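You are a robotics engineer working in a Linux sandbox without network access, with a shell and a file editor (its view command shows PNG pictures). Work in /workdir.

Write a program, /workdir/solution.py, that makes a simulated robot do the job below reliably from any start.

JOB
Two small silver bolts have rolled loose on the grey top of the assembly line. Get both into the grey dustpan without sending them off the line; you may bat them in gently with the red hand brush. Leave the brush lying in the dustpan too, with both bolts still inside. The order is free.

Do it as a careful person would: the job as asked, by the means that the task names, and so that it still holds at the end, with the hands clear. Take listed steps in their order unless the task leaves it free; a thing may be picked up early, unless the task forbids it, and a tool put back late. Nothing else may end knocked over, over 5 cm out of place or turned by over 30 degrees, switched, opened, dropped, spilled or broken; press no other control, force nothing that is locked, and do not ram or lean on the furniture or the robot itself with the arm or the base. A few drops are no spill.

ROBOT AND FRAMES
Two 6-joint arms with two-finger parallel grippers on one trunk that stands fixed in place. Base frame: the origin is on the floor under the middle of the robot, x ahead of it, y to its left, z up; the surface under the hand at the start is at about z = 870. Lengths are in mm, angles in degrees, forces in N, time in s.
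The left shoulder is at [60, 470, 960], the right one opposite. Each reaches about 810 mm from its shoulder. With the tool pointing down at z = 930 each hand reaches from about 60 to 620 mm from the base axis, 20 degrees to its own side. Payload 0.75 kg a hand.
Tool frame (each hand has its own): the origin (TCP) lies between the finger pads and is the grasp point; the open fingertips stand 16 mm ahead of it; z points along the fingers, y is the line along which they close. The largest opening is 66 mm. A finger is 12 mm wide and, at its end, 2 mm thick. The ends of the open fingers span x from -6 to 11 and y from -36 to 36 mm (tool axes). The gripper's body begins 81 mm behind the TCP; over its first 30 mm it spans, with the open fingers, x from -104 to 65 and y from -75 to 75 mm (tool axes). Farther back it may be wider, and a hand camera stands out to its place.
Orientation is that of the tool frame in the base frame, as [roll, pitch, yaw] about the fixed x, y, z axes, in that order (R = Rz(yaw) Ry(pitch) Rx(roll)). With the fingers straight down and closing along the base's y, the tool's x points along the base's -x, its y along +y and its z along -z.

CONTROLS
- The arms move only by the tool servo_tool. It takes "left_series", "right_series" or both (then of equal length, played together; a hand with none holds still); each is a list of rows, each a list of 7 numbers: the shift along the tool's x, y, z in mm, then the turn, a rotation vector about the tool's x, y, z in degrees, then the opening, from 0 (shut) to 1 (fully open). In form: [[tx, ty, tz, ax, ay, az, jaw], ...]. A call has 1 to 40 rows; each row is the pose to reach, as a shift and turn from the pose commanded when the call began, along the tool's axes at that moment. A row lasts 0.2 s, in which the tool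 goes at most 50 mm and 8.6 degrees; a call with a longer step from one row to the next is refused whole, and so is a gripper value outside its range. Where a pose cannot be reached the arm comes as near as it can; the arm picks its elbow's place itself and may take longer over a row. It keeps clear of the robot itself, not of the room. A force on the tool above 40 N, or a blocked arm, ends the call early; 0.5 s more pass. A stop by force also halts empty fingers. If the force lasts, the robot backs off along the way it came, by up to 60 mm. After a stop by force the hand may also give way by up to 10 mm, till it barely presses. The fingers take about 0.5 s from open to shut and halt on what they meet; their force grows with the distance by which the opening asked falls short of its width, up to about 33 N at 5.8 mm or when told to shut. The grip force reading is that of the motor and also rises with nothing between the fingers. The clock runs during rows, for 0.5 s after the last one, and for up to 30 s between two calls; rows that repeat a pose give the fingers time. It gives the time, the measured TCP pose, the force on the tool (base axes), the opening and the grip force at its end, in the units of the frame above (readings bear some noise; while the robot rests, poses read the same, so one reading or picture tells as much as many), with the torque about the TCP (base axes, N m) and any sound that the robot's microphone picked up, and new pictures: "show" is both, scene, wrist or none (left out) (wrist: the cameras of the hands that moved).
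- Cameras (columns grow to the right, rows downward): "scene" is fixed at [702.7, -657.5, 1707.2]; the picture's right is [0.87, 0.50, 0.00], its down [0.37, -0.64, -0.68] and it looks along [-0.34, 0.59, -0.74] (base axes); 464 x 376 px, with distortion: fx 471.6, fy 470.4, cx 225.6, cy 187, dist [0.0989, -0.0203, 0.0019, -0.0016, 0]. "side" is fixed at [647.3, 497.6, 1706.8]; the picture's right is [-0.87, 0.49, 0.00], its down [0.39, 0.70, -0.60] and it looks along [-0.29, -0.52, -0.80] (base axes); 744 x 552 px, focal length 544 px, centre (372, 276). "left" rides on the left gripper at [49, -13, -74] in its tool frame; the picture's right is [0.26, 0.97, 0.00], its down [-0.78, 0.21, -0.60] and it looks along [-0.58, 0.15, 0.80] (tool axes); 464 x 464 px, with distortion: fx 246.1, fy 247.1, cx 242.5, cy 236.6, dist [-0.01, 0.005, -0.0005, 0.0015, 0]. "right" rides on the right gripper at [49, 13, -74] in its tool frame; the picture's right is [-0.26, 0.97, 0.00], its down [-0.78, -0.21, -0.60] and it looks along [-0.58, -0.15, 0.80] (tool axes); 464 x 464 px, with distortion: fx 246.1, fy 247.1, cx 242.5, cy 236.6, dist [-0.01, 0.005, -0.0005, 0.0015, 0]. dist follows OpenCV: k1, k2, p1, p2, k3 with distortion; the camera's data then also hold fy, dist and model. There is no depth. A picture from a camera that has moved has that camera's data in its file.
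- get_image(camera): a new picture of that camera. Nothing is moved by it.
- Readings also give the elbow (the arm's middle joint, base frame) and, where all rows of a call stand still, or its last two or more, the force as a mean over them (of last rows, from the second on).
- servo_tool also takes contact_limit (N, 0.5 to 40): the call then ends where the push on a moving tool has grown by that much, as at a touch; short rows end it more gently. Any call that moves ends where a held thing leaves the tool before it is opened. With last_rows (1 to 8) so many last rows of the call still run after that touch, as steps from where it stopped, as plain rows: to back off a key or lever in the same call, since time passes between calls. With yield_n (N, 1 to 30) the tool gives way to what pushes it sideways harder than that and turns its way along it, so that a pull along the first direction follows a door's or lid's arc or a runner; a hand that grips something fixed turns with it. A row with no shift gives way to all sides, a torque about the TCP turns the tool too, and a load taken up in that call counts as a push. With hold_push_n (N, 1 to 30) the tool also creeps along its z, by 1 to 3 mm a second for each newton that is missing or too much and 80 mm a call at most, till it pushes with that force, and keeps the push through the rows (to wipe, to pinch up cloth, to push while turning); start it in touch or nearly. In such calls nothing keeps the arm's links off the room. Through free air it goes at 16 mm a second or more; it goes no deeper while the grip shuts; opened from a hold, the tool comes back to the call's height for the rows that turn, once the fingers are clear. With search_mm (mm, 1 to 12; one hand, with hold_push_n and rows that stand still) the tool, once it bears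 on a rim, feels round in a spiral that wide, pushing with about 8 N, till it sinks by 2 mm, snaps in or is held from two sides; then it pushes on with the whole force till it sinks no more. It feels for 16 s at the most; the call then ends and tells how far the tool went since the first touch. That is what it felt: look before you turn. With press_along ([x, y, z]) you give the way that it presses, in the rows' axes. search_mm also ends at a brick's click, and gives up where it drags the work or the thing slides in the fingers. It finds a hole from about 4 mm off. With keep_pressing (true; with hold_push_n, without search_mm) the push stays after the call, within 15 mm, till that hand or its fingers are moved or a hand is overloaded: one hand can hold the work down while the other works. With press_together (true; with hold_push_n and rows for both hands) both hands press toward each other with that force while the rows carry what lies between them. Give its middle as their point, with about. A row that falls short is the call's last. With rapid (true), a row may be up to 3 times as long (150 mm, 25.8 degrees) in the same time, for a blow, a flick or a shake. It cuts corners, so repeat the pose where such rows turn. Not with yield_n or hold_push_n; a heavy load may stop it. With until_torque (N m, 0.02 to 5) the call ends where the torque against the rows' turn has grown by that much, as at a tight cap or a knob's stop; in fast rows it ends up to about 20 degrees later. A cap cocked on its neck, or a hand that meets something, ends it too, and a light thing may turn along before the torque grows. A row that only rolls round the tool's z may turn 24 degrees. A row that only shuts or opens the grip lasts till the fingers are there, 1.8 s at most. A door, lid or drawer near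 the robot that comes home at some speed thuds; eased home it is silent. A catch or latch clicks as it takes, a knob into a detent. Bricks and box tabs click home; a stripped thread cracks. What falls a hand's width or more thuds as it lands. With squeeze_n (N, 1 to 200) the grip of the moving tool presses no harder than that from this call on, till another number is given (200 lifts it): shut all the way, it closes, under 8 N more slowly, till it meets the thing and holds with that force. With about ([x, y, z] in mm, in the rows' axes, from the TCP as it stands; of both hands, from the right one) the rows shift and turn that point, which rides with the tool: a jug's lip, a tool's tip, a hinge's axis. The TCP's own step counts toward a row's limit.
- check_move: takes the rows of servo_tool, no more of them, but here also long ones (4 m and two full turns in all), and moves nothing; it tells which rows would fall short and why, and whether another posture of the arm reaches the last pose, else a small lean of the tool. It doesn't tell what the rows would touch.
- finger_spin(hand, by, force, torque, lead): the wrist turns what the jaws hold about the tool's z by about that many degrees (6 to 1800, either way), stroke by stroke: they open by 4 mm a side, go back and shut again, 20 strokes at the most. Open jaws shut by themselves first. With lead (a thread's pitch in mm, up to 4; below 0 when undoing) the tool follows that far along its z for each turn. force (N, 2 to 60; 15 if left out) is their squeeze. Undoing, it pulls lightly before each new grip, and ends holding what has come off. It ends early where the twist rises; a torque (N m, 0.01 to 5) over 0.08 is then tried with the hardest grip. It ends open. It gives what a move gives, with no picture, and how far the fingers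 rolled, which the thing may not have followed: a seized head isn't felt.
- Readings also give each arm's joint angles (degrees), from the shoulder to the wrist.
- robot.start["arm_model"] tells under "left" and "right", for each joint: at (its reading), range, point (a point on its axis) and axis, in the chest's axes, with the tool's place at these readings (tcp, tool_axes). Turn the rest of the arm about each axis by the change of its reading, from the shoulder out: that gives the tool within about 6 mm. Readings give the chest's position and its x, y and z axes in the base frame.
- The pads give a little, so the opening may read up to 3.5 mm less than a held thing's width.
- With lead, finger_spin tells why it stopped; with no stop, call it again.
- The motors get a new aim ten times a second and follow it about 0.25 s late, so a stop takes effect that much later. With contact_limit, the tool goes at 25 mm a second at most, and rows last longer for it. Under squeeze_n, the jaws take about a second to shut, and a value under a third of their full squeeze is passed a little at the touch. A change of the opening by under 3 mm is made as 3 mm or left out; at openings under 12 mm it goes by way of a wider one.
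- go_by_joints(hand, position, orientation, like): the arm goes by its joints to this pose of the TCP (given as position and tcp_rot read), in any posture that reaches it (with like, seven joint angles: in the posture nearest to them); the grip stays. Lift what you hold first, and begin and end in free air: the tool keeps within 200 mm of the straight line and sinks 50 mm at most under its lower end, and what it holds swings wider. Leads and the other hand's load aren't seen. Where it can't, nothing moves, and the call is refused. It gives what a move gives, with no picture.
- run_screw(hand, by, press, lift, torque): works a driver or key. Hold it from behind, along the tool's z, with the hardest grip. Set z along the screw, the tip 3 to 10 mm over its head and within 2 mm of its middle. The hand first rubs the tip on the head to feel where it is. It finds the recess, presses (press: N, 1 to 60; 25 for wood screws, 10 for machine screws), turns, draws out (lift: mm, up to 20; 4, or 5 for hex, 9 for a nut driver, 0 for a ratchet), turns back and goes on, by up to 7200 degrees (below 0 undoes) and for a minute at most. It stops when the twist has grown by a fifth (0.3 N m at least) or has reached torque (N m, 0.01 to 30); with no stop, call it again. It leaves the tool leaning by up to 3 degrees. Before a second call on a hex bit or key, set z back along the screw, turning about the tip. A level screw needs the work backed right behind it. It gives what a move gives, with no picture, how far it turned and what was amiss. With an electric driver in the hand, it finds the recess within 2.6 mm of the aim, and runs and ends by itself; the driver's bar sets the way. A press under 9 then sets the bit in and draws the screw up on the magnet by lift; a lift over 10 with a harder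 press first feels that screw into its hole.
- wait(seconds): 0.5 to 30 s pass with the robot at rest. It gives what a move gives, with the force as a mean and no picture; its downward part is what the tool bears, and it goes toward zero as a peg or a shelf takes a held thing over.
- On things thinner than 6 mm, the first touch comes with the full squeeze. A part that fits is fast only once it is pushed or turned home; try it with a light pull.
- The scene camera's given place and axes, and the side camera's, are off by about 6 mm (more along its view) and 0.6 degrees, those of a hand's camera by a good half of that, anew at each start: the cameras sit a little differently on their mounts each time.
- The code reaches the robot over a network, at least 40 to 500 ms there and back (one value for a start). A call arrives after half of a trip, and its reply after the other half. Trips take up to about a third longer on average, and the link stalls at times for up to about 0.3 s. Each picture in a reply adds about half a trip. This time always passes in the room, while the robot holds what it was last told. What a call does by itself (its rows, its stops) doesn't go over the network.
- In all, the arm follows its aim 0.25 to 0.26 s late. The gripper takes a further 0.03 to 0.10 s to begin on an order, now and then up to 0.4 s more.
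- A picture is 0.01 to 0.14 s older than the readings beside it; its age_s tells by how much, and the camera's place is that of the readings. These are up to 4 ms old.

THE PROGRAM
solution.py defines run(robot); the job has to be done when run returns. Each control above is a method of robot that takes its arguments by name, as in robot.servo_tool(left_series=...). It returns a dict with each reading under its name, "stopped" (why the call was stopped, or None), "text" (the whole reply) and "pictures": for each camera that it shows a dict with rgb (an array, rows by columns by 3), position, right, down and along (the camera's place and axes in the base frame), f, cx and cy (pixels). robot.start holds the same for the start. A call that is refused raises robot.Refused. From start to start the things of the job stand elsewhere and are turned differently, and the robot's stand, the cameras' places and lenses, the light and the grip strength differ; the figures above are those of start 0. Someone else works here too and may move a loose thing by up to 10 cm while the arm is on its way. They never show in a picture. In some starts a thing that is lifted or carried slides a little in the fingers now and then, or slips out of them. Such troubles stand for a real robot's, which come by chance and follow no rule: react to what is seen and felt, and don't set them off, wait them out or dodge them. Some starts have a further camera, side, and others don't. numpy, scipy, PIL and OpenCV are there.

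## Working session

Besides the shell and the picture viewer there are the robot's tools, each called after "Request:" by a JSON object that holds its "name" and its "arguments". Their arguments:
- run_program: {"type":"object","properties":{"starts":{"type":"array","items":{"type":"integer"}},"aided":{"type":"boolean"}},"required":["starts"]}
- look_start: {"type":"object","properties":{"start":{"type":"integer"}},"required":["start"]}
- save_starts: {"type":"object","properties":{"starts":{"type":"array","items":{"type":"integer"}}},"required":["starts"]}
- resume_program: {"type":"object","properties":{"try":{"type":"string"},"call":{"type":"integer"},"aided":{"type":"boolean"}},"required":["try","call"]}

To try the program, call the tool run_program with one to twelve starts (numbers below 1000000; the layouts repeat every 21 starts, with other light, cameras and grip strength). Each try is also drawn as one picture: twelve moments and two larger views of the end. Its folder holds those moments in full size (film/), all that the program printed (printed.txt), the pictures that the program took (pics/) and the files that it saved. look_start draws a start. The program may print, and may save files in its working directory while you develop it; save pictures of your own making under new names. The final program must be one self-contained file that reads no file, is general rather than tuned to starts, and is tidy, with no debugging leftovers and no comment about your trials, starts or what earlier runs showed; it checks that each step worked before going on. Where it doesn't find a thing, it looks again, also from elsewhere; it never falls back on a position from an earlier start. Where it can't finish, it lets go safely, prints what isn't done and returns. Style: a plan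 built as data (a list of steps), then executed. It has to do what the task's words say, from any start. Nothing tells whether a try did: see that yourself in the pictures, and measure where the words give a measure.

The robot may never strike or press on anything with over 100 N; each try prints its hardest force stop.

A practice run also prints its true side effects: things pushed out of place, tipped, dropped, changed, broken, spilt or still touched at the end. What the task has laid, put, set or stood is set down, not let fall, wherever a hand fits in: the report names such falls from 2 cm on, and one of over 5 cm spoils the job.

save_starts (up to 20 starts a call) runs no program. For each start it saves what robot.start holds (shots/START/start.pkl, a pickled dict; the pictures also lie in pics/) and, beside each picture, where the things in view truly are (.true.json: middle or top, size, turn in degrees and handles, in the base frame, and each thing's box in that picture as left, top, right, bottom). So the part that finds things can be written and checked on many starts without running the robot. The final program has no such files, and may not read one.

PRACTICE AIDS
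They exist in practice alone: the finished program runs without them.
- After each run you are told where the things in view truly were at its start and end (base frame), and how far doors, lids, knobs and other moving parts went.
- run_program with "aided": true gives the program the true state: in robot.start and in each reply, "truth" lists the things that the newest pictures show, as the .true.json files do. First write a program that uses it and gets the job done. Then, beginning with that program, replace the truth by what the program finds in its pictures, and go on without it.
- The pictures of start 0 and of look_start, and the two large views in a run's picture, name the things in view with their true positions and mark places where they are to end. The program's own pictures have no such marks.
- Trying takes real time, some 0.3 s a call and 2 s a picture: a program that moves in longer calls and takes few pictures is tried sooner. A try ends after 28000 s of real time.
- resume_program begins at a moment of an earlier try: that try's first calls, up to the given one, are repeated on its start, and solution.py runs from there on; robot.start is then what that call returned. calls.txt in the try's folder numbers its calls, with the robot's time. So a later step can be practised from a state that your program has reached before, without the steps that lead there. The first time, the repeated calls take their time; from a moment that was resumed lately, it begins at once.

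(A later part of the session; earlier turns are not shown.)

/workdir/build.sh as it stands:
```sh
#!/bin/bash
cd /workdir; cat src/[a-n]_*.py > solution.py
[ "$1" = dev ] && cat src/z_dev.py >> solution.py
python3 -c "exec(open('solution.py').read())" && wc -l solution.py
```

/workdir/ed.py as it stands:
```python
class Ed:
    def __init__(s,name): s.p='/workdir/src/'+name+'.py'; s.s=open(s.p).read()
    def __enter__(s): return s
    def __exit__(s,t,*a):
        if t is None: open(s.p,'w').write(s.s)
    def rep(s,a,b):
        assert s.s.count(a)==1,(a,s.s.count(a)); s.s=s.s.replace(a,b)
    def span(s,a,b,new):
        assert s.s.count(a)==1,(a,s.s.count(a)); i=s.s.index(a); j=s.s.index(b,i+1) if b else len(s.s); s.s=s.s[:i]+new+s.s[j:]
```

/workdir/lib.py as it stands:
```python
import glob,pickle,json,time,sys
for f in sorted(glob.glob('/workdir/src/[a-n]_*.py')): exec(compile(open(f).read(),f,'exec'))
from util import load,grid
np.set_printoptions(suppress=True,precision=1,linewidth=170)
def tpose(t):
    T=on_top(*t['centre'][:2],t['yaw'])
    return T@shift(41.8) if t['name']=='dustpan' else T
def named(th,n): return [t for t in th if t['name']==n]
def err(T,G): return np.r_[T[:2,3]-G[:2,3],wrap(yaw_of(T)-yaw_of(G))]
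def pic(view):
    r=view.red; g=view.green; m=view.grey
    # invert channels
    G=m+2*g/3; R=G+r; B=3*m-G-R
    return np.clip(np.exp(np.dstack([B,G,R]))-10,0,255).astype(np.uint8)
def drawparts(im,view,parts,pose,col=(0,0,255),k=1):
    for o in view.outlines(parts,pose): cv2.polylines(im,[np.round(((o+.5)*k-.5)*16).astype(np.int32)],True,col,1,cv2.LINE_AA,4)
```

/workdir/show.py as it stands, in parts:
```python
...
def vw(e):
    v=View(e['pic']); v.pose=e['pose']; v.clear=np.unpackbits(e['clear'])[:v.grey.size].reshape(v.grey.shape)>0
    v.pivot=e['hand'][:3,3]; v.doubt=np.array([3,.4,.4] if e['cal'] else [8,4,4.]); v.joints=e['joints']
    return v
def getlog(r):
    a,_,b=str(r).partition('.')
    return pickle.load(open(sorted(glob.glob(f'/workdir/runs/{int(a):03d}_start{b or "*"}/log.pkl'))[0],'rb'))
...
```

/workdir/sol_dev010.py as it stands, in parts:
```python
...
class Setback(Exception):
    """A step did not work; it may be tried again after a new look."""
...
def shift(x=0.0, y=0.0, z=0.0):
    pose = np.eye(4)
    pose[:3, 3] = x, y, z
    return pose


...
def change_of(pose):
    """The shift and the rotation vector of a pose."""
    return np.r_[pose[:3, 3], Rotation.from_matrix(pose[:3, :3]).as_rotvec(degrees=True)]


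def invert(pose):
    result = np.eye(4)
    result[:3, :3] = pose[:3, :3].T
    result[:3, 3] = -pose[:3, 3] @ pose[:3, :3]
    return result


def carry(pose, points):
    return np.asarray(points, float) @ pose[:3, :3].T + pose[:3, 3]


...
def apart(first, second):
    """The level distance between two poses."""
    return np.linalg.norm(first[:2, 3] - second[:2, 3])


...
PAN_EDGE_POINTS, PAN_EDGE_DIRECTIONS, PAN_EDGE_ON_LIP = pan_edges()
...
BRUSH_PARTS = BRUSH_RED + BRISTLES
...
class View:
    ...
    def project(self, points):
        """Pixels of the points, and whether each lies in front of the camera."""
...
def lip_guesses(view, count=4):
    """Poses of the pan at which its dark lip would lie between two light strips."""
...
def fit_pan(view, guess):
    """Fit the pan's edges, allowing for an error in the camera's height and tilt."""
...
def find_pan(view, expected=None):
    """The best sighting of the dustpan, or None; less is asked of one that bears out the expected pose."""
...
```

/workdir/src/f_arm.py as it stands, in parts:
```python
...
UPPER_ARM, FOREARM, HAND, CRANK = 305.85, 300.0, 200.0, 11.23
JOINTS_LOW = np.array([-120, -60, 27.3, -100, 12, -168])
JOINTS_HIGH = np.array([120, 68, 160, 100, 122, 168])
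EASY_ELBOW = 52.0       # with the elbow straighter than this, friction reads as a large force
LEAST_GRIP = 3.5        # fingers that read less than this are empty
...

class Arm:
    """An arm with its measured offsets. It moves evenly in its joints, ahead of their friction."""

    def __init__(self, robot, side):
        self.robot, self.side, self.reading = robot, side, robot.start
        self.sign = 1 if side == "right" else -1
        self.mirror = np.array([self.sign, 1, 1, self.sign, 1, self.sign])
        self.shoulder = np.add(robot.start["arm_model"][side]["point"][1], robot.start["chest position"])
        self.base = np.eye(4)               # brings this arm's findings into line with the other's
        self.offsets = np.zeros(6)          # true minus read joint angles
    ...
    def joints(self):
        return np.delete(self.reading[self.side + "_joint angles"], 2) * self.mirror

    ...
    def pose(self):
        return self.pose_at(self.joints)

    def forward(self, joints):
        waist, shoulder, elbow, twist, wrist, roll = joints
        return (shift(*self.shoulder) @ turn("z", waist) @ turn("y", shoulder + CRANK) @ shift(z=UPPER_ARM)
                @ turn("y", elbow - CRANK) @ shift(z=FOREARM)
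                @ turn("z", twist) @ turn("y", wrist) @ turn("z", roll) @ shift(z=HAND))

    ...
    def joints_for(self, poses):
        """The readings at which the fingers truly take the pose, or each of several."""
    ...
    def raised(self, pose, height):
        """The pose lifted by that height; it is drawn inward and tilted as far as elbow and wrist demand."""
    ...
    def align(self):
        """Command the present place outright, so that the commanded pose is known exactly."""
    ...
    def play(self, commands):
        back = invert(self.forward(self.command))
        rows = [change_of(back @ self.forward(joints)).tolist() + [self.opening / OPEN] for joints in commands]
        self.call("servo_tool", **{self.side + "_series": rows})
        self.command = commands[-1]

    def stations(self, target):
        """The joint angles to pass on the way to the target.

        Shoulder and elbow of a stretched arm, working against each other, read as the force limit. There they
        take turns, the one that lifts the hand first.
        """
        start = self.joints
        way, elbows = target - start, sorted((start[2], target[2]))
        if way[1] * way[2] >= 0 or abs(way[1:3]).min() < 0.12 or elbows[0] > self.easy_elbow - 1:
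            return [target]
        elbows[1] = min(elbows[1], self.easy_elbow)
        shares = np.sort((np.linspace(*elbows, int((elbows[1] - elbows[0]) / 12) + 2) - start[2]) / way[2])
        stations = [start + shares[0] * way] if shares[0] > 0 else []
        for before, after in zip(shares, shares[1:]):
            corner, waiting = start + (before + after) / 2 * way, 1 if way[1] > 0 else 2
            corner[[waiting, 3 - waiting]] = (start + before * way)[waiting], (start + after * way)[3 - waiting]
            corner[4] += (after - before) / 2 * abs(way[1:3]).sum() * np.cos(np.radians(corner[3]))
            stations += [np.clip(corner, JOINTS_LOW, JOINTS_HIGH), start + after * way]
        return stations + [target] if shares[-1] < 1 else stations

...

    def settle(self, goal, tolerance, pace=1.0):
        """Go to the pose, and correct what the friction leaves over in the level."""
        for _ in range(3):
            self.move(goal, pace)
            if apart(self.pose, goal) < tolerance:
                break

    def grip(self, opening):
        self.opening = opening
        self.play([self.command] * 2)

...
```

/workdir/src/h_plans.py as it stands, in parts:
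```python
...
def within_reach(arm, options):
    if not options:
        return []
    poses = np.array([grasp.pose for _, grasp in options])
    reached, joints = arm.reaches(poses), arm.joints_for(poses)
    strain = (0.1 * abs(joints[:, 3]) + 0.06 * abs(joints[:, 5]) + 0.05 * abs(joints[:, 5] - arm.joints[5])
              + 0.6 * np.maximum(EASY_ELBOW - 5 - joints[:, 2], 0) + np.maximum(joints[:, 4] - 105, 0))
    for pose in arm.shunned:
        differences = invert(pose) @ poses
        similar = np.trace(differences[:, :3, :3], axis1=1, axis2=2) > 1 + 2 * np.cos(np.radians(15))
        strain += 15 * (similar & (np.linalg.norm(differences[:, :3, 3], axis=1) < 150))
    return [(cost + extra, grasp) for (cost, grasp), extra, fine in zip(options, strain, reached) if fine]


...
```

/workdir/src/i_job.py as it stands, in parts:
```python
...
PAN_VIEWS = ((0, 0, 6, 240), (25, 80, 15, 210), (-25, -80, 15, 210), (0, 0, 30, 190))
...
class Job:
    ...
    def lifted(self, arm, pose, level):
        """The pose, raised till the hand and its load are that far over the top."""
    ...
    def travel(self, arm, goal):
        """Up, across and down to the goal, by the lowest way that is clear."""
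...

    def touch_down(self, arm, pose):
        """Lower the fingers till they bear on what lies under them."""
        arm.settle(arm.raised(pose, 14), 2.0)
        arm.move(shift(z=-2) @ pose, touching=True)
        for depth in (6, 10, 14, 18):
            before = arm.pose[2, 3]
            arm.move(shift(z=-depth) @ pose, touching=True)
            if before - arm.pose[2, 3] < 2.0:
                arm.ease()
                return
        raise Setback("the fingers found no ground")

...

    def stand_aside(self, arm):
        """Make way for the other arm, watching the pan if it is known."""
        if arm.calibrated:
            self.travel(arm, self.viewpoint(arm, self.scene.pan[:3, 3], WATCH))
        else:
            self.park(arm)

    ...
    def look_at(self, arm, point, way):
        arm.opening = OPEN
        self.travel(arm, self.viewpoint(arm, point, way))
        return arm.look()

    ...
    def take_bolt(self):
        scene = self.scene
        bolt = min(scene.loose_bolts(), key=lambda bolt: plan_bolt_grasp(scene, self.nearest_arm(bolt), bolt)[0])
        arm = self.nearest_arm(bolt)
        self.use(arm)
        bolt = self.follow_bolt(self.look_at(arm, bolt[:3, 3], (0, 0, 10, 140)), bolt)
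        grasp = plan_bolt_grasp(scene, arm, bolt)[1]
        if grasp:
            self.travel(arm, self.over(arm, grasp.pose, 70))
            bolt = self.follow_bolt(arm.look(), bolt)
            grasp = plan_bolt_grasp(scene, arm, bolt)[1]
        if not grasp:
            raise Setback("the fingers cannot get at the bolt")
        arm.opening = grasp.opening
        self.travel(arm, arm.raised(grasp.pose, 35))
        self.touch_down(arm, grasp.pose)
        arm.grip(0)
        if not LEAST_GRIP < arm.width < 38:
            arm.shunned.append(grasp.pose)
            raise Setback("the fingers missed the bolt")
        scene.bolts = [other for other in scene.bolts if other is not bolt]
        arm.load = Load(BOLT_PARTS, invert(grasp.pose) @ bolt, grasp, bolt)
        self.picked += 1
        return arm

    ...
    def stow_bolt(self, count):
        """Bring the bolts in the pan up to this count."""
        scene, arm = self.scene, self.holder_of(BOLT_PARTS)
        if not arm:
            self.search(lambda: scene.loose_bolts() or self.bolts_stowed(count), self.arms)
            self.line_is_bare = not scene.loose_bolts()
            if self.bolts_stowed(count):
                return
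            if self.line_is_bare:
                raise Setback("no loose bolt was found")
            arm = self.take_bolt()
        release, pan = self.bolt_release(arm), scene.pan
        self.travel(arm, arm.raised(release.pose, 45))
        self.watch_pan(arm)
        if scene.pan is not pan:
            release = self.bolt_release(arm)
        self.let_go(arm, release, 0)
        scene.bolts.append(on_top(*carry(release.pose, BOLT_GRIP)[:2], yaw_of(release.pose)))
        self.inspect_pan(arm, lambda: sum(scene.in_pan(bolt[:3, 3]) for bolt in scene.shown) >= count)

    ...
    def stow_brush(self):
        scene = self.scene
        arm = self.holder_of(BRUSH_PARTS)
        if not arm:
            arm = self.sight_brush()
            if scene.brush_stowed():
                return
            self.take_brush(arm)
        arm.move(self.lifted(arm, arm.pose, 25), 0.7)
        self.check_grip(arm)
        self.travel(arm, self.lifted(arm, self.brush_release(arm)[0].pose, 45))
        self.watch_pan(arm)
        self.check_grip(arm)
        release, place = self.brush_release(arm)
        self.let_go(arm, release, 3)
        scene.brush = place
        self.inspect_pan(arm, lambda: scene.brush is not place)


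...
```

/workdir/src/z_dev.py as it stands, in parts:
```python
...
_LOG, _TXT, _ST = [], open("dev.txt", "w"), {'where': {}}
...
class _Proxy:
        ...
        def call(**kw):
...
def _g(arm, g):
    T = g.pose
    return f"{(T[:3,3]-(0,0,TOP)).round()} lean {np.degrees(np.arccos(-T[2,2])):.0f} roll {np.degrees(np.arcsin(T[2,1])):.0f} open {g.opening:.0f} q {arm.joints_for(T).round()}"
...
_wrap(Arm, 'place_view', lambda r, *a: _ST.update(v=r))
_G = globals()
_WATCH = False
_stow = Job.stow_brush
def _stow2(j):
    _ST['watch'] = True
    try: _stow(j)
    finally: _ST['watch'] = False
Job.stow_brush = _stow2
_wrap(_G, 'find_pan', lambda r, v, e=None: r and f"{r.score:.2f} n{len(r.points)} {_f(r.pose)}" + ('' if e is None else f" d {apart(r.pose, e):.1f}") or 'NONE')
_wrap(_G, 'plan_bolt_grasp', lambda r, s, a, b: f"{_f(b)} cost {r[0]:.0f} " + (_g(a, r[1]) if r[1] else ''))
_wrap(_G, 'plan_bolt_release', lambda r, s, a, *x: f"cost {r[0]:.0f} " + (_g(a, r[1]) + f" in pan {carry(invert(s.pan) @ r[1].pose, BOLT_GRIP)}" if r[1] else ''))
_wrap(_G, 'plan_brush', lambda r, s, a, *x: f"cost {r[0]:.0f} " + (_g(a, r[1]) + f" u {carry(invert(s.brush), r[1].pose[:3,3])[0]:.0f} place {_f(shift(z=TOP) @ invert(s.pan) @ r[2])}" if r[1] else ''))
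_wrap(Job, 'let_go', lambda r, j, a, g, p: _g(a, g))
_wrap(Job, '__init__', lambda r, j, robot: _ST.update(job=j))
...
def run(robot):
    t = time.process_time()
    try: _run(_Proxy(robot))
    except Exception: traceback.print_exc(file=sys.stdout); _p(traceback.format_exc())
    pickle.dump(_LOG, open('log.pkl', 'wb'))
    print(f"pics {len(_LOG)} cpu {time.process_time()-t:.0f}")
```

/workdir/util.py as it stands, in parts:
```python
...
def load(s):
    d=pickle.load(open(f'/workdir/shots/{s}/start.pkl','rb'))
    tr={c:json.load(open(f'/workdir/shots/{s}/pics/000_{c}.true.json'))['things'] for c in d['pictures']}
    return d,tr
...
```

```bash
cd /workdir; for f in runs/015_start27 runs/014_start{38,39,29,21}; do echo == $f; grep -v -E "WATCH|__init__|TRUTH|look #|find_pan|study|plan_" $f/dev.txt | grep -B1 -A1 "STOP" | grep -v '^--' | tr -s ' ' | sed -E 's/: the force on.*elbows/ el/; s/rot [0-9.]+ w [0-9.]+//' | cut -c1-110; done; grep -B7 "missed the bolt" runs/015_start27/dev.txt | tr -s ' ' | cut -c1-130; grep "check_grip \[" runs/015_start27/dev.txt runs/014_start{29,30}/dev.txt
```

```text
== runs/015_start27
[150 312] grip l 23 -> 22.4 z 36.3 F 12
[151 313] STOP stopped in row 4 (left hand) el 35.5 69.4
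[154 317] move l to [628. 60. 61.] err [ 0.3 -0.1 -2.1]  el 36.0 F 17 T
[155 319] let_go [633. 55. 33.] lean 35 roll 0 open 23 q [-35. 56. 35. 1. 56. 2.]
[156 320] STOP stopped in row 2 (left hand) el 35.4 69.4
[162 334] move l to [527. 126. 185.] err [-1.8 -0.7 2.3]  el 63.5 F 28
[183 376] move r to [ 615. -168. 163.] err [ 0.8 0.6 -5.9]  el 25.3 F 12
[184 380] STOP stopped in row 18 (right hand) el 82.6 28.1
[186 389] move r to [603. -42. 164.] err [ 0.8 -2. -14.8]  el 32.3 F 10
[190 392] check_grip [2.7 0. 5.1 0. 2.6 0. ] match 0.96
[191 397] STOP stopped in row 4 (right hand) el 82.6 34.5
[193 400] STOP stopped in row 5 (right hand) el 82.6 34.1
[194 401] move l to [403. 215. 303.] err [-3.4 1.7 1.4]  el 82.6 F 1 T
[200 407] check_grip [ 1.3 -0. 5.4 0. 2.5 0. ] match 0.96
[201 409] STOP stopped in row 3 (right hand) el 82.4 34.3
[203 413] move r to [597. -50. 145.] err [ 1.6 -2.5 1.4]  el 33.2 F 36
[204 414] STOP stopped in row 3 (right hand) el 82.4 33.8
[206 416] STOP stopped in row 5 (right hand) el 82.4 34.4
[207 418] move l to [400. 217. 305.] err [-0.4 -0.1 1.4]  el 82.4 F 1 T
[219 432] check_grip [1.8 0. 5.7 0. 2.7 0. ] match 0.96
[220 438] STOP stopped in row 6 (right hand) el 81.9 33.1
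[223 442] move r to [609. -39. 140.] err [-1.7 -1. -5.7]  el 32.7 F 27
== runs/014_start38
[79 185] grip l 0 -> 31.1 z 22.5 F 33
[81 190] STOP stopped in row 3 (left hand) el 29.0 87.2
[84 196] move l to [752. 191. 86.] err [ -0.7 -0.2 -32.1]  el 29.6 F 21
[85 198] STOP stopped in row 10 (left hand) el 29.1 87.2
[87 202] STOP stopped in row 8 (left hand) el 27.9 87.2
[88 203] grip l 0 -> 31.1 z 78.8 F 29
[90 206] move r to [ 362. -206. 302.] err [-2.8 -2.4 6.1]  el 87.2 F 0 T
[92 210] STOP stopped in row 5 (left hand) el 27.7 87.1
[95 221] move l to [563. -73. 86.] err [ 1.8 0.2 -8.3]  el 29.3 F 5
== runs/014_start39
[5 9] move l to [290. 450. 270.] err [-4.5 1.1 6. ]  el 96.7 F 15
[6 10] STOP stopped in row 4 (right hand) el 96.7 28.2
[14 28] move r to [ 437. -101. 222.] err [-0.7 0.5 -0.3]  el 59.6 F 29
[98 224] move r to [ 334. -213. 268.] err [-0.6 -1.4 2. ]  el 71.0 F 22
[106 243] STOP stopped in row 3 (right hand) el 92.9 27.7
[108 245] STOP stopped in row 5 (right hand) el 92.9 27.4
[109 247] move l to [334. 223. 303.] err [-1. 1.8 -0.7]  el 93.0 F 2 T
[143 309] grip r 66 -> 65.7 z 56.3 F 12
[144 311] STOP stopped in row 5 (right hand) el 92.6 40.7
[146 314] move r to [509. -13. 81.] err [-1.3 -0.7 -0.5]  el 41.2 F 11 T
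== runs/014_start29
[125 274] move r to [542. -64. 126.] err [ 1.2 0.7 -14.8]  el 31.8 F 32
[126 275] STOP stopped in row 3 (right hand) el 92.1 32.4
[129 280] move r to [552. -56. 100.] err [ 0. -1.9 -3.4]  el 30.5 F 33
== runs/014_start21
[108 226] check_grip [-0.7 -0. 7.7 -0. 1.1 0. ] match 0.97
[110 230] STOP stopped in row 3 (right hand) el 93.3 35.4
[113 234] move r to [504. 3. 137.] err [-1.6 -0.5 -6.5]  el 36.4 F 2
[43 119] move l to [614. 207. 48.] err [-3.6 0.5 -8.9] rot 1.6 w 47.9 el 30.6 F 36
[45 122] move l to [619. 205. 27.] err [-2.3 -2.8 -1.5] rot 0.6 w 47.9 el 30.2 F 26
[47 124] move l to [619. 205. 27.] err [ 1.5 1.1 -2.4] rot 0.2 w 47.9 el 30.6 F 5
[48 126] move l to [622. 204. 11.] err [0.8 1. 5.5] rot 0.6 w 48.2 el 31.6 F 17 T
[49 127] move l to [622. 204. 7.] err [0.7 0.7 9.6] rot 0.6 w 49.0 el 31.6 F 15 T
[50 128] ease z 21.5 F [-32.1, 12.8, -3.8]
[51 130] grip l 0 -> 0.0 z 23.2 F 15
[51 130] __init__ SETBACK the fingers missed the bolt
--
[107 238] move l to [731. 221. 49.] err [-0.6 2. -4.2] rot 0.4 w 47.9 el 34.6 F 9
[109 241] move l to [735. 219. 28.] err [-1.9 2.9 -5.8] rot 0.7 w 47.9 el 34.9 F 28
[111 244] move l to [735. 219. 28.] err [0. 0.3 1.9] rot 0.4 w 47.9 el 34.0 F 19
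[113 248] move l to [736. 219. 12.] err [-0.6 -1.2 5.7] rot 0.3 w 48.2 el 32.9 F 10 T
[114 249] move l to [736. 219. 8.] err [ 0.6 -1.8 10.1] rot 0.6 w 48.4 el 32.8 F 26 T
[115 250] ease z 24.8 F [-33.4, 15.2, -2.0]
[116 251] grip l 0 -> 0.0 z 25.3 F 12
[116 251] __init__ SETBACK the fingers missed the bolt
runs/015_start27/dev.txt:[182 372] check_grip [ 1.2  0.   4.2  0.  -1.6  0. ] match 0.95
runs/015_start27/dev.txt:[190 392] check_grip [2.7 0.  5.1 0.  2.6 0. ] match 0.96
runs/015_start27/dev.txt:[200 407] check_grip [ 1.3 -0.   5.4  0.   2.5  0. ] match 0.96
runs/015_start27/dev.txt:[212 422] check_grip [1.2 0.  4.5 0.  2.7 0. ] match 0.96
runs/015_start27/dev.txt:[219 432] check_grip [1.8 0.  5.7 0.  2.7 0. ] match 0.96
runs/014_start29/dev.txt:[113 250] check_grip [0.3 0.  1.5 0.  1.  0. ] match 0.97
runs/014_start29/dev.txt:[124 269] check_grip [ 1.8 -0.   2.   0.   4.4  0. ] match 0.98
runs/014_start30/dev.txt:[100 238] check_grip [ 2.3  0.  -1.9  0.   0.7  0. ] match 0.97
runs/014_start30/dev.txt:[109 257] check_grip [ 5.3  0.  -0.9  0.  13.4  0. ] match 0.95
```

```bash
cd /workdir
cat > e54.py <<'E'
from ed import Ed
with Ed('f_arm') as e:
    e.rep('JOINTS_LOW = np.array([-120, -60, 27.3,','JOINTS_LOW = np.array([-120, -60, 29,')
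    e.span('    def stations(self, target):','    def settle(','''    def stations(self, goal, slack):
        """The joint angles to pass on the way to the goal, whose distance from the shoulder may be off by the slack.

        Shoulder and elbow of a stretched arm, working against each other, read as the force limit. So there
        each leg of the way turns both alike: all up, or all down.
        """
        start, reach = self.joints, carry(goal, (0, 0, -HAND)) - self.shoulder
        shifts = np.outer(sorted(np.linspace(-slack, slack, 41), key=abs), reach / np.linalg.norm(reach))
        targets = self.joints_for(np.array([shift(*offset) for offset in shifts]) @ goal)
        targets = np.clip(targets, JOINTS_LOW - 2, JOINTS_HIGH + 2)
        way, elbows = targets[0] - start, sorted((start[2], targets[0, 2]))
        if elbows[0] > self.easy_elbow - 1:
            return [targets[0]]
        least, drop = np.array([0.3, elbow_play(elbows[0])]), way[1] + way[2] / 2
        together = ((targets - start)[:, 1:3] * np.sign(drop) >= least * min(abs(drop), 1)).all(1)
        if together.any():
            return [targets[together.argmax()]]
        shares = np.array([0.0, 1.0])
        if way[1] * way[2] < 0 and abs(way[2]) > 4:
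            elbows[1] = min(elbows[1], self.easy_elbow)
            shares = np.sort((np.linspace(*elbows, int((elbows[1] - elbows[0]) / 12) + 2) - start[2]) / way[2])
        stations = [start + shares[0] * way] if shares[0] > 0.01 else []
        for before, after in zip(shares, shares[1:]):
            corner, lift = start + (before + after) / 2 * way, (after - before) / 2 * abs(way[1:3]) + least
            if way[1] * way[2] > 0:
                lift = np.where(way[1:3] > 0, way[1:3] / 2, -way[1:3] / 2) + least
            corner[1:3] -= lift
            corner[4] += lift.sum() * np.cos(np.radians(corner[3]))
            stations += [np.clip(corner, JOINTS_LOW - 3, JOINTS_HIGH + 2), start + after * way]
        return stations + [targets[0]] if shares[-1] < 0.99 else stations

    def glide(self, target, pace, touching):
        """Go evenly to these joint angles; in free air, learn how far each joint lags."""
        start = self.joints
        way = target - start
        moving, rising = abs(way) > 0.08, (way > 0).astype(int)
        lags, lead, relief = self.lags[rising, range(6)], np.zeros(6), np.zeros(6)
        if start[2] < self.easy_elbow:
            lead[2] = np.clip(way[2], -elbow_play(start[2]), elbow_play(start[2]))
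        if target[2] < self.easy_elbow and not touching:
            relief[1:3] = 0.9 * (moving * (lags - self.lags.mean(0)))[1:3]
        poses = [self.forward(start + share * way) for share in np.linspace(0, 1, 7)]
        steps = np.array([change_of(invert(a) @ b) for a, b in zip(poses, poses[1:])]).reshape(-1, 2, 3)
        count = (6 * np.linalg.norm(steps, axis=2).max(0) / (19, 3.8)).max() / pace
        legs = int(count // 33) + 1
        rows = np.arange(1, int(count / legs) + 4)
        eased = (1 - np.cos(np.pi * rows / rows[-1])) / 2
        for leg in range(legs):
            commands = np.where(moving, start - lags + lead + np.outer((leg + eased) / legs, way - lead), self.command)
            commands[0] = (commands[0] + self.command) / 2
            ending = [commands[-1]] * 2 + [commands[-1] + relief] if relief.any() and leg == legs - 1 else commands[-1:]
            self.play(np.vstack([commands, ending]))
        surprise = np.where(moving, self.joints - commands[-1] - lags, 0)
        if abs(surprise).max() > 4:
            raise Setback(f"the {self.side} arm did not arrive")
        if not touching:
            self.lags[rising, range(6)] += (0.3, 0.4, 0.25, 0.2, 0.2, 0.2) * surprise

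    def move(self, goal, pace=1.0, touching=False):
        """Go to the pose. A force stop of a half stretched arm is put down to friction once."""
        for last_try in (False, True):
            try:
                for station in self.stations(goal, 6.0 if touching else 1.5):
                    self.glide(station, pace, touching)
                return
            except Setback as setback:
                if last_try or "force on the tool" not in str(setback) or self.joints[2] > 75:
                    self.shunned.append(goal)
                    raise
                self.easy_elbow = max(self.easy_elbow, self.joints[2] + 10)
                self.align()
                pace /= 2

    def ease(self):
        """Stop pressing, and stay in touch."""
        self.play([self.joints - np.average(self.lags, axis=0, weights=(1, 4))] * 2)

''')
    e.rep('''            if way[1] * way[2] > 0:
                lift = np.where(way[1:3] > 0, way[1:3] / 2, -way[1:3] / 2) + least
''','')
    e.rep('''class Arm:
''','''def elbow_play(elbow):
    """How far the aim of an elbow at this angle scatters from call to call."""
    return 0.25 / np.sin(np.radians(elbow - CRANK))


class Arm:
''')
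with Ed('h_plans') as e:
    e.rep('''              + 0.6 * np.maximum(EASY_ELBOW - 5 - joints[:, 2], 0) + np.maximum(joints[:, 4] - 105, 0))''',
          '''              + np.interp(joints[:, 2], (29, 38, 47), (27, 5, 0)) + np.maximum(joints[:, 4] - 105, 0))''')
with Ed('i_job') as e:
    e.span('    def touch_down(','    def stand_aside','''    def touch_down(self, arm, pose, pace=1.0):
        """Lower the hand till it, or its load, bears on what lies under it; tell whether it does."""
        arm.move(shift(z=-2) @ pose, pace, touching=True)
        for depth in (6, 10, 14, 18):
            before = arm.pose[2, 3]
            arm.move(shift(z=-depth) @ pose, touching=True)
            if before - arm.pose[2, 3] < 2.0:
                arm.ease()
                if arm.pose[2, 3] > before + 3:
                    arm.move(shift(z=before - 3 - pose[2, 3]) @ pose, touching=True)
                return True
        return False

    def let_go(self, arm, release):
        """Lower the load to its place, open the fingers in two stages and lift them clear."""
        self.travel(arm, self.lifted(arm, arm.raised(release.pose, 30), 15))
        arm.settle(arm.raised(release.pose, 16), 3.0, 0.7)
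        if arm.width < LEAST_GRIP:
            raise Setback("the load slipped out of the fingers")
        if arm.load.parts is BRUSH_PARTS:
            self.touch_down(arm, shift(z=2) @ release.pose, 0.7)
        else:
            arm.move(release.pose, touching=True)
        arm.load = None
        arm.grip(min(arm.width + 7, release.opening))
        arm.grip(release.opening)
        arm.move(arm.raised(arm.pose, 25), 0.7, touching=True)
        arm.move(self.lifted(arm, arm.pose, 100))

    def put_back(self, arm):
        """Set the load down where it was taken."""
        self.let_go(arm, arm.load.grasp)

''')
    e.rep('''        self.touch_down(arm, grasp.pose)
''','''        arm.settle(arm.raised(grasp.pose, 14), 2.0)
        if not self.touch_down(arm, grasp.pose):
            raise Setback("the fingers found no ground")
''')
    e.rep('self.let_go(arm, release, 0)','self.let_go(arm, release)')
    e.rep('self.let_go(arm, release, 3)','self.let_go(arm, release)')
with Ed('z_dev') as e:
    e.rep("lambda r, j, a, g, p: _g(a, g)","lambda r, j, a, g: _g(a, g)")
    e.rep('''_G = globals()
''','''_G = globals()
_GL = []
_glide, _play = Arm.glide, Arm.play
def _play2(a, commands):
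    _ST['cmds'] = np.array(commands); _play(a, commands)
def _glide2(a, target, pace, touching):
    start = a.joints; _glide(a, target, pace, touching); c = _ST['cmds']
    _GL.append(dict(side=a.side, start=start, target=target, end=a.joints, command=c[-2], touching=touching, load=a.load and len(a.load.parts), F=a.reading[a.side+'_force'], n=_ST['n']))
Arm.glide, Arm.play = _glide2, _play2
''')
    e.rep("    pickle.dump(_LOG, open('log.pkl', 'wb'))","    pickle.dump(_LOG, open('log.pkl', 'wb')); pickle.dump(_GL, open('glides.pkl', 'wb'))")
E
python3 e54.py; ./build.sh dev; grep -E "find_pan|look" runs/014_start24/dev.txt | paste - - | tr -s ' \t' ' ' | head -16; python3 show.py 14.24 0 1 2 3 12 13 raw
```

```text
1622 solution.py
[9 16] look #0 right calibrate lean 22 [9 16] find_pan NONE
[11 22] look #1 right calibrate lean 10 [11 22] find_pan NONE
[13 29] look #2 right calibrate lean 30 [13 29] find_pan NONE
[15 38] look #3 right calibrate lean 2 [15 38] find_pan NONE
[21 51] look #4 right calibrate lean 22 [21 51] find_pan NONE
[23 57] look #5 right calibrate lean 10 [23 57] find_pan NONE
[25 64] look #6 right calibrate lean 30 [25 64] find_pan NONE
[27 73] look #7 right calibrate lean 3 [27 73] find_pan NONE
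[34 86] look #8 right calibrate lean 22 [34 86] find_pan NONE
[36 92] look #9 right calibrate lean 9 [36 92] find_pan NONE
[38 99] look #10 right calibrate lean 30 [38 99] find_pan NONE
[40 108] look #11 right calibrate lean 2 [40 108] find_pan NONE
[46 121] look #12 right calibrate lean 22 [46 121] find_pan NONE
[48 127] look #13 right calibrate lean 10 [48 127] find_pan 0.65 n52 (568,-7,0 y1)
[50 132] look #14 right calibrate lean 26 [50 132] find_pan 0.73 n85 (551,-4,0 y1) d 17.2
[52 140] look #15 right calibrate lean 31 [52 140] find_pan 0.73 n78 (564,-8,0 y1) d 3.7
```

View /workdir/v/a.png

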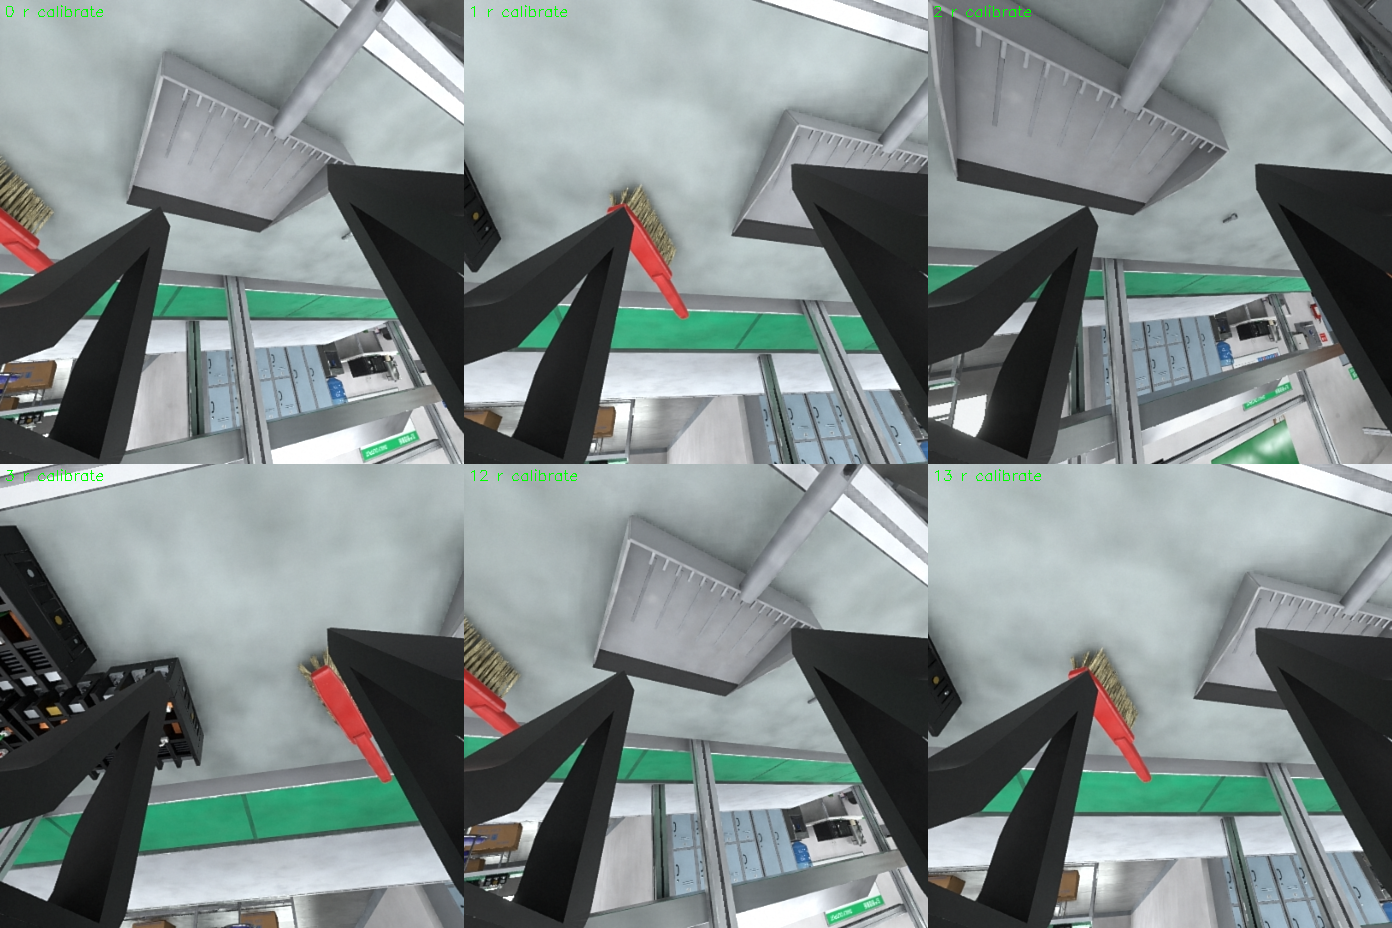

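```bash
cd /workdir; cat > t43.py <<'E'
from show import *
L=getlog('14.24'); ims=[]
for i in (0,2):
    e=L[i]; v=vw(e); T=tpose(named(e['truth'],'dustpan')[0])
    for g in lip_guesses(v)[:4]+[T]:
        s=fit_pan(v,g); print(i,err(g,T),'->',err(s.pose,T),round(s.score,2),len(s.points))
    im=e['pic']['rgb'][...,::-1].copy()
    for p in v.project(carry(T,PAN_EDGE_POINTS))[0]: cv2.circle(im,tuple(int(round(x)) for x in p),1,(0,255,255),-1)
    for p in s.pixels: cv2.circle(im,tuple(int(round(x)) for x in p),1,(0,0,255),-1)
    im[~v.clear]//=2
    ims.append(cv2.resize(im[:300],None,fx=1.6,fy=1.6))
print(L[-1]['calib'][1],L[20]['calib'][1],L[18]['calib'][1],L[18]['side'])
cv2.imwrite('v/a.png',np.hstack(ims))
E
python3 t43.py
```

```text
0 [229.2  42.5 174.5] -> [ 216.7   21.9 -175.9] 0.32 27
0 [17.3 70.4 -5.5] -> [-3.4 71.5 -0.3] 0.38 38
0 [ 30.  -46.2  17. ] -> [ 27.6 -52.5   4.4] 0.27 33
0 [ 236.4    9.1 -163. ] -> [ 217.6    4.9 -172.1] 0.33 28
0 [0. 0. 0.] -> [-10.4   4.4   2.9] 0.78 84
2 [249.2 -17.5 174.5] -> [ 264.8    7.4 -177.3] 0.34 24
2 [37.3 10.4 -5.5] -> [33.   7.2  2.7] 0.49 61
2 [  45.  -126.2   17. ] -> [  44.8 -145.7    8. ] 0.3 23
2 [ 251.4  -70.9 -163. ] -> [ 251.4  -70.9 -163. ] 0.0 29
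2 [0. 0. 0.] -> [-8.7 10.2  3. ] 0.84 103
[-0.3 -0.3 -0.3  2.7  1.8  1.1] [0. 0. 0. 0. 0. 0.] [-0.3 -0.3 -0.3  2.7  1.8  1.1] right
```

View /workdir/v/a.png

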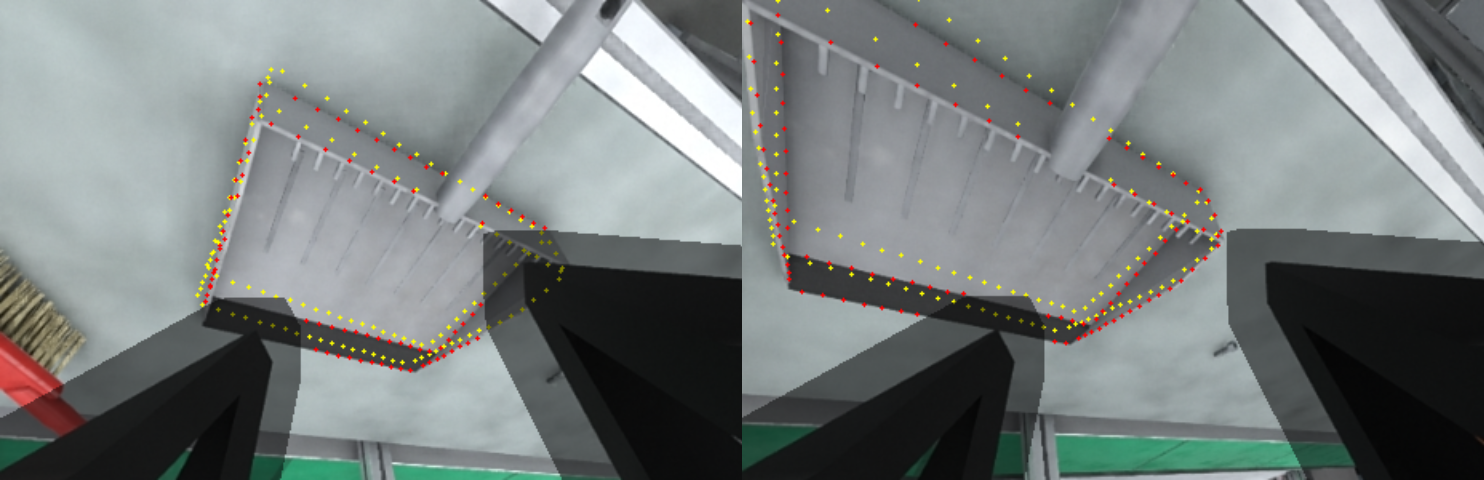

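```bash
cd /workdir; cat > e55.py <<'E'
from ed import Ed
with Ed('d_pan') as e:
    e.rep('''        yield from lip_guesses(view)
''','''        lips = lip_guesses(view)
        yield from lips
        for y, x, lip in itertools.product((0, -35, 35, -70, 70), (0, -25, 25), lips[:4]):
            if (x or y) and not sightings:
                yield lip @ shift(x, y)
''')
    e.rep('''    def guesses():
''','''    sightings = []

    def guesses():
''')
    e.rep('''    sightings = []
    for guess in guesses():''','''    for guess in guesses():''')
with Ed('i_job') as e:
    e.span('''        for y in (0, 200, -100, 400):''','''        for way in PAN_VIEWS + (''','''        if known is None:
            self.discover_pan(arm)
''')
    e.rep('''    def calibrate(self, arm):''','''    def discover_pan(self, arm):
        for x, y, spin in itertools.islice(self.pan_spots, 5):
            sighting = find_pan(self.look_at(arm, (x, -arm.sign * y), (0, spin, 2, 260)))
            if sighting:
                self.scene.pan = sighting.pose
                return
        raise Setback("the dustpan was not found")

    def calibrate(self, arm):''')
    e.rep('''        raise Setback(f"the {arm.side} hand's views''','''        scene.pan = known
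        raise Setback(f"the {arm.side} hand's views''')
    e.rep('''        self.brush_planned = False
''','''        self.pan_spots = itertools.cycle(PAN_SPOTS)
        self.brush_planned = False
''')
    e.rep('''WATCH = (''','''WATCH = (''')
    e.rep('''BRUSH_VIEWS = ((0, 0, 2, 270), (0, 60, 2, 270), (0, -60, 2, 270), (0, 0, 10, 300))
''','''BRUSH_VIEWS = ((0, 0, 2, 270), (0, 60, 2, 270), (0, -60, 2, 270), (0, 0, 10, 300))
# Where to look for the pan: ahead, toward the arm's own side, and the hand's spin.
PAN_SPOTS = ((540, 0, 0), (620, -40, 0), (560, 0, 70), (560, 0, -70), (470, -60, 0), (560, 200, 0), (600, -130, 35))
''')
E
python3 e55.py; ./build.sh dev; cat > t44.py <<'E'
from show import *
n=0;t0=time.process_time()
for f in sorted(glob.glob('runs/01[04]*/log.pkl'))[int(sys.argv[1])::2]:
    L=pickle.load(open(f,'rb'))
    for i,e in enumerate(L):
        if e['cal'] or (e['pan'] is not None and i%3) or i>13 or not named(e['truth'],'dustpan'): continue
        v=vw(e); T=tpose(named(e['truth'],'dustpan')[0]); t=time.process_time(); s=find_pan(v); n+=1
        if s is None or apart(s.pose,T)>30 or time.process_time()-t>4:
            r=fit_pan(v,T); print(f.split('/')[1],i,s and (err(s.pose,T),round(s.score,2)),'from truth',round(r.score,2),len(r.points),round(time.process_time()-t,1))
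print(n,time.process_time()-t0)
E
python3 t44.py 0 > o1.txt & python3 t44.py 1 > o2.txt; wait; cat o1.txt o2.txt
```

```text
1635 solution.py
010_start0 1 None from truth 0.52 28 3.7
33 79.678376949
010_start11 9 (array([ 238.3, -402.7,   92.2]), np.float64(0.65)) from truth 0.71 80 2.7
014_start24 3 None from truth 0.0 3 4.7
014_start24 5 (array([-14.6,  -8.2,   5.3]), np.float64(0.66)) from truth 0.52 41 4.2
014_start24 6 None from truth 0.82 103 3.9
014_start24 7 None from truth 0.0 4 4.0
014_start24 8 (array([28.6, -9.6,  6.2]), np.float64(0.68)) from truth 0.76 85 2.6
014_start24 9 None from truth 0.7 54 4.3
014_start24 10 None from truth 0.83 103 4.0
014_start24 11 None from truth 0.0 3 4.2
014_start27 0 (array([ 16.6,  35.5, -11.2]), np.float64(0.72)) from truth 0.77 79 2.7
014_start27 1 None from truth 0.67 38 4.2
014_start29 9 (array([-5.3, -5.5,  0.4]), np.float64(0.75)) from truth 0.73 77 4.1
014_start39 9 None from truth 0.67 70 4.7
45 129.28917465100002
```

```bash
cd /workdir && ls && cat build.sh && wc -l src/*.py
```

```text
build.sh
dev.txt
e50.py
e51.py
e52.py
e53.py
e54.py
e55.py
ed.py
ends.py
fit0.py
fit1.py
lib.py
mont.py
o1.txt
o2.txt
obs0.pkl
obs1.pkl
pics
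runs
shots
show.py
sol_dev010.py
solution.py
src
start0
summ.py
t1.py
t10.py
t11.py
t12.py
t13.py
t14.py
t15.py
t16.py
t17.py
t18.py
t19.py
t2.py
t20.py
t21.py
t22.py
t23.py
t24.py
t25.py
t26.py
t27.py
t28.py
t29.py
t3.py
t30.py
t31.py
t4.py
t40.py
t41.py
t42.py
t43.py
t44.py
t5.py
t6.py
t7.py
t8.py
t9.py
util.py
v
views0.pkl
#!/bin/bash
cd /workdir; cat src/[a-n]_*.py > solution.py
[ "$1" = dev ] && cat src/z_dev.py >> solution.py
python3 -c "exec(open('solution.py').read())" && wc -l solution.py
  106 src/a_geom.py
   79 src/b_shapes.py
  117 src/c_view.py
  136 src/d_pan.py
  114 src/e_things.py
  263 src/f_arm.py
  124 src/g_scene.py
  147 src/h_plans.py
  451 src/i_job.py
   24 src/x1.py
   27 src/x2.py
   23 src/x3.py
   48 src/xbase.py
   98 src/z_dev.py
 1757 total
```

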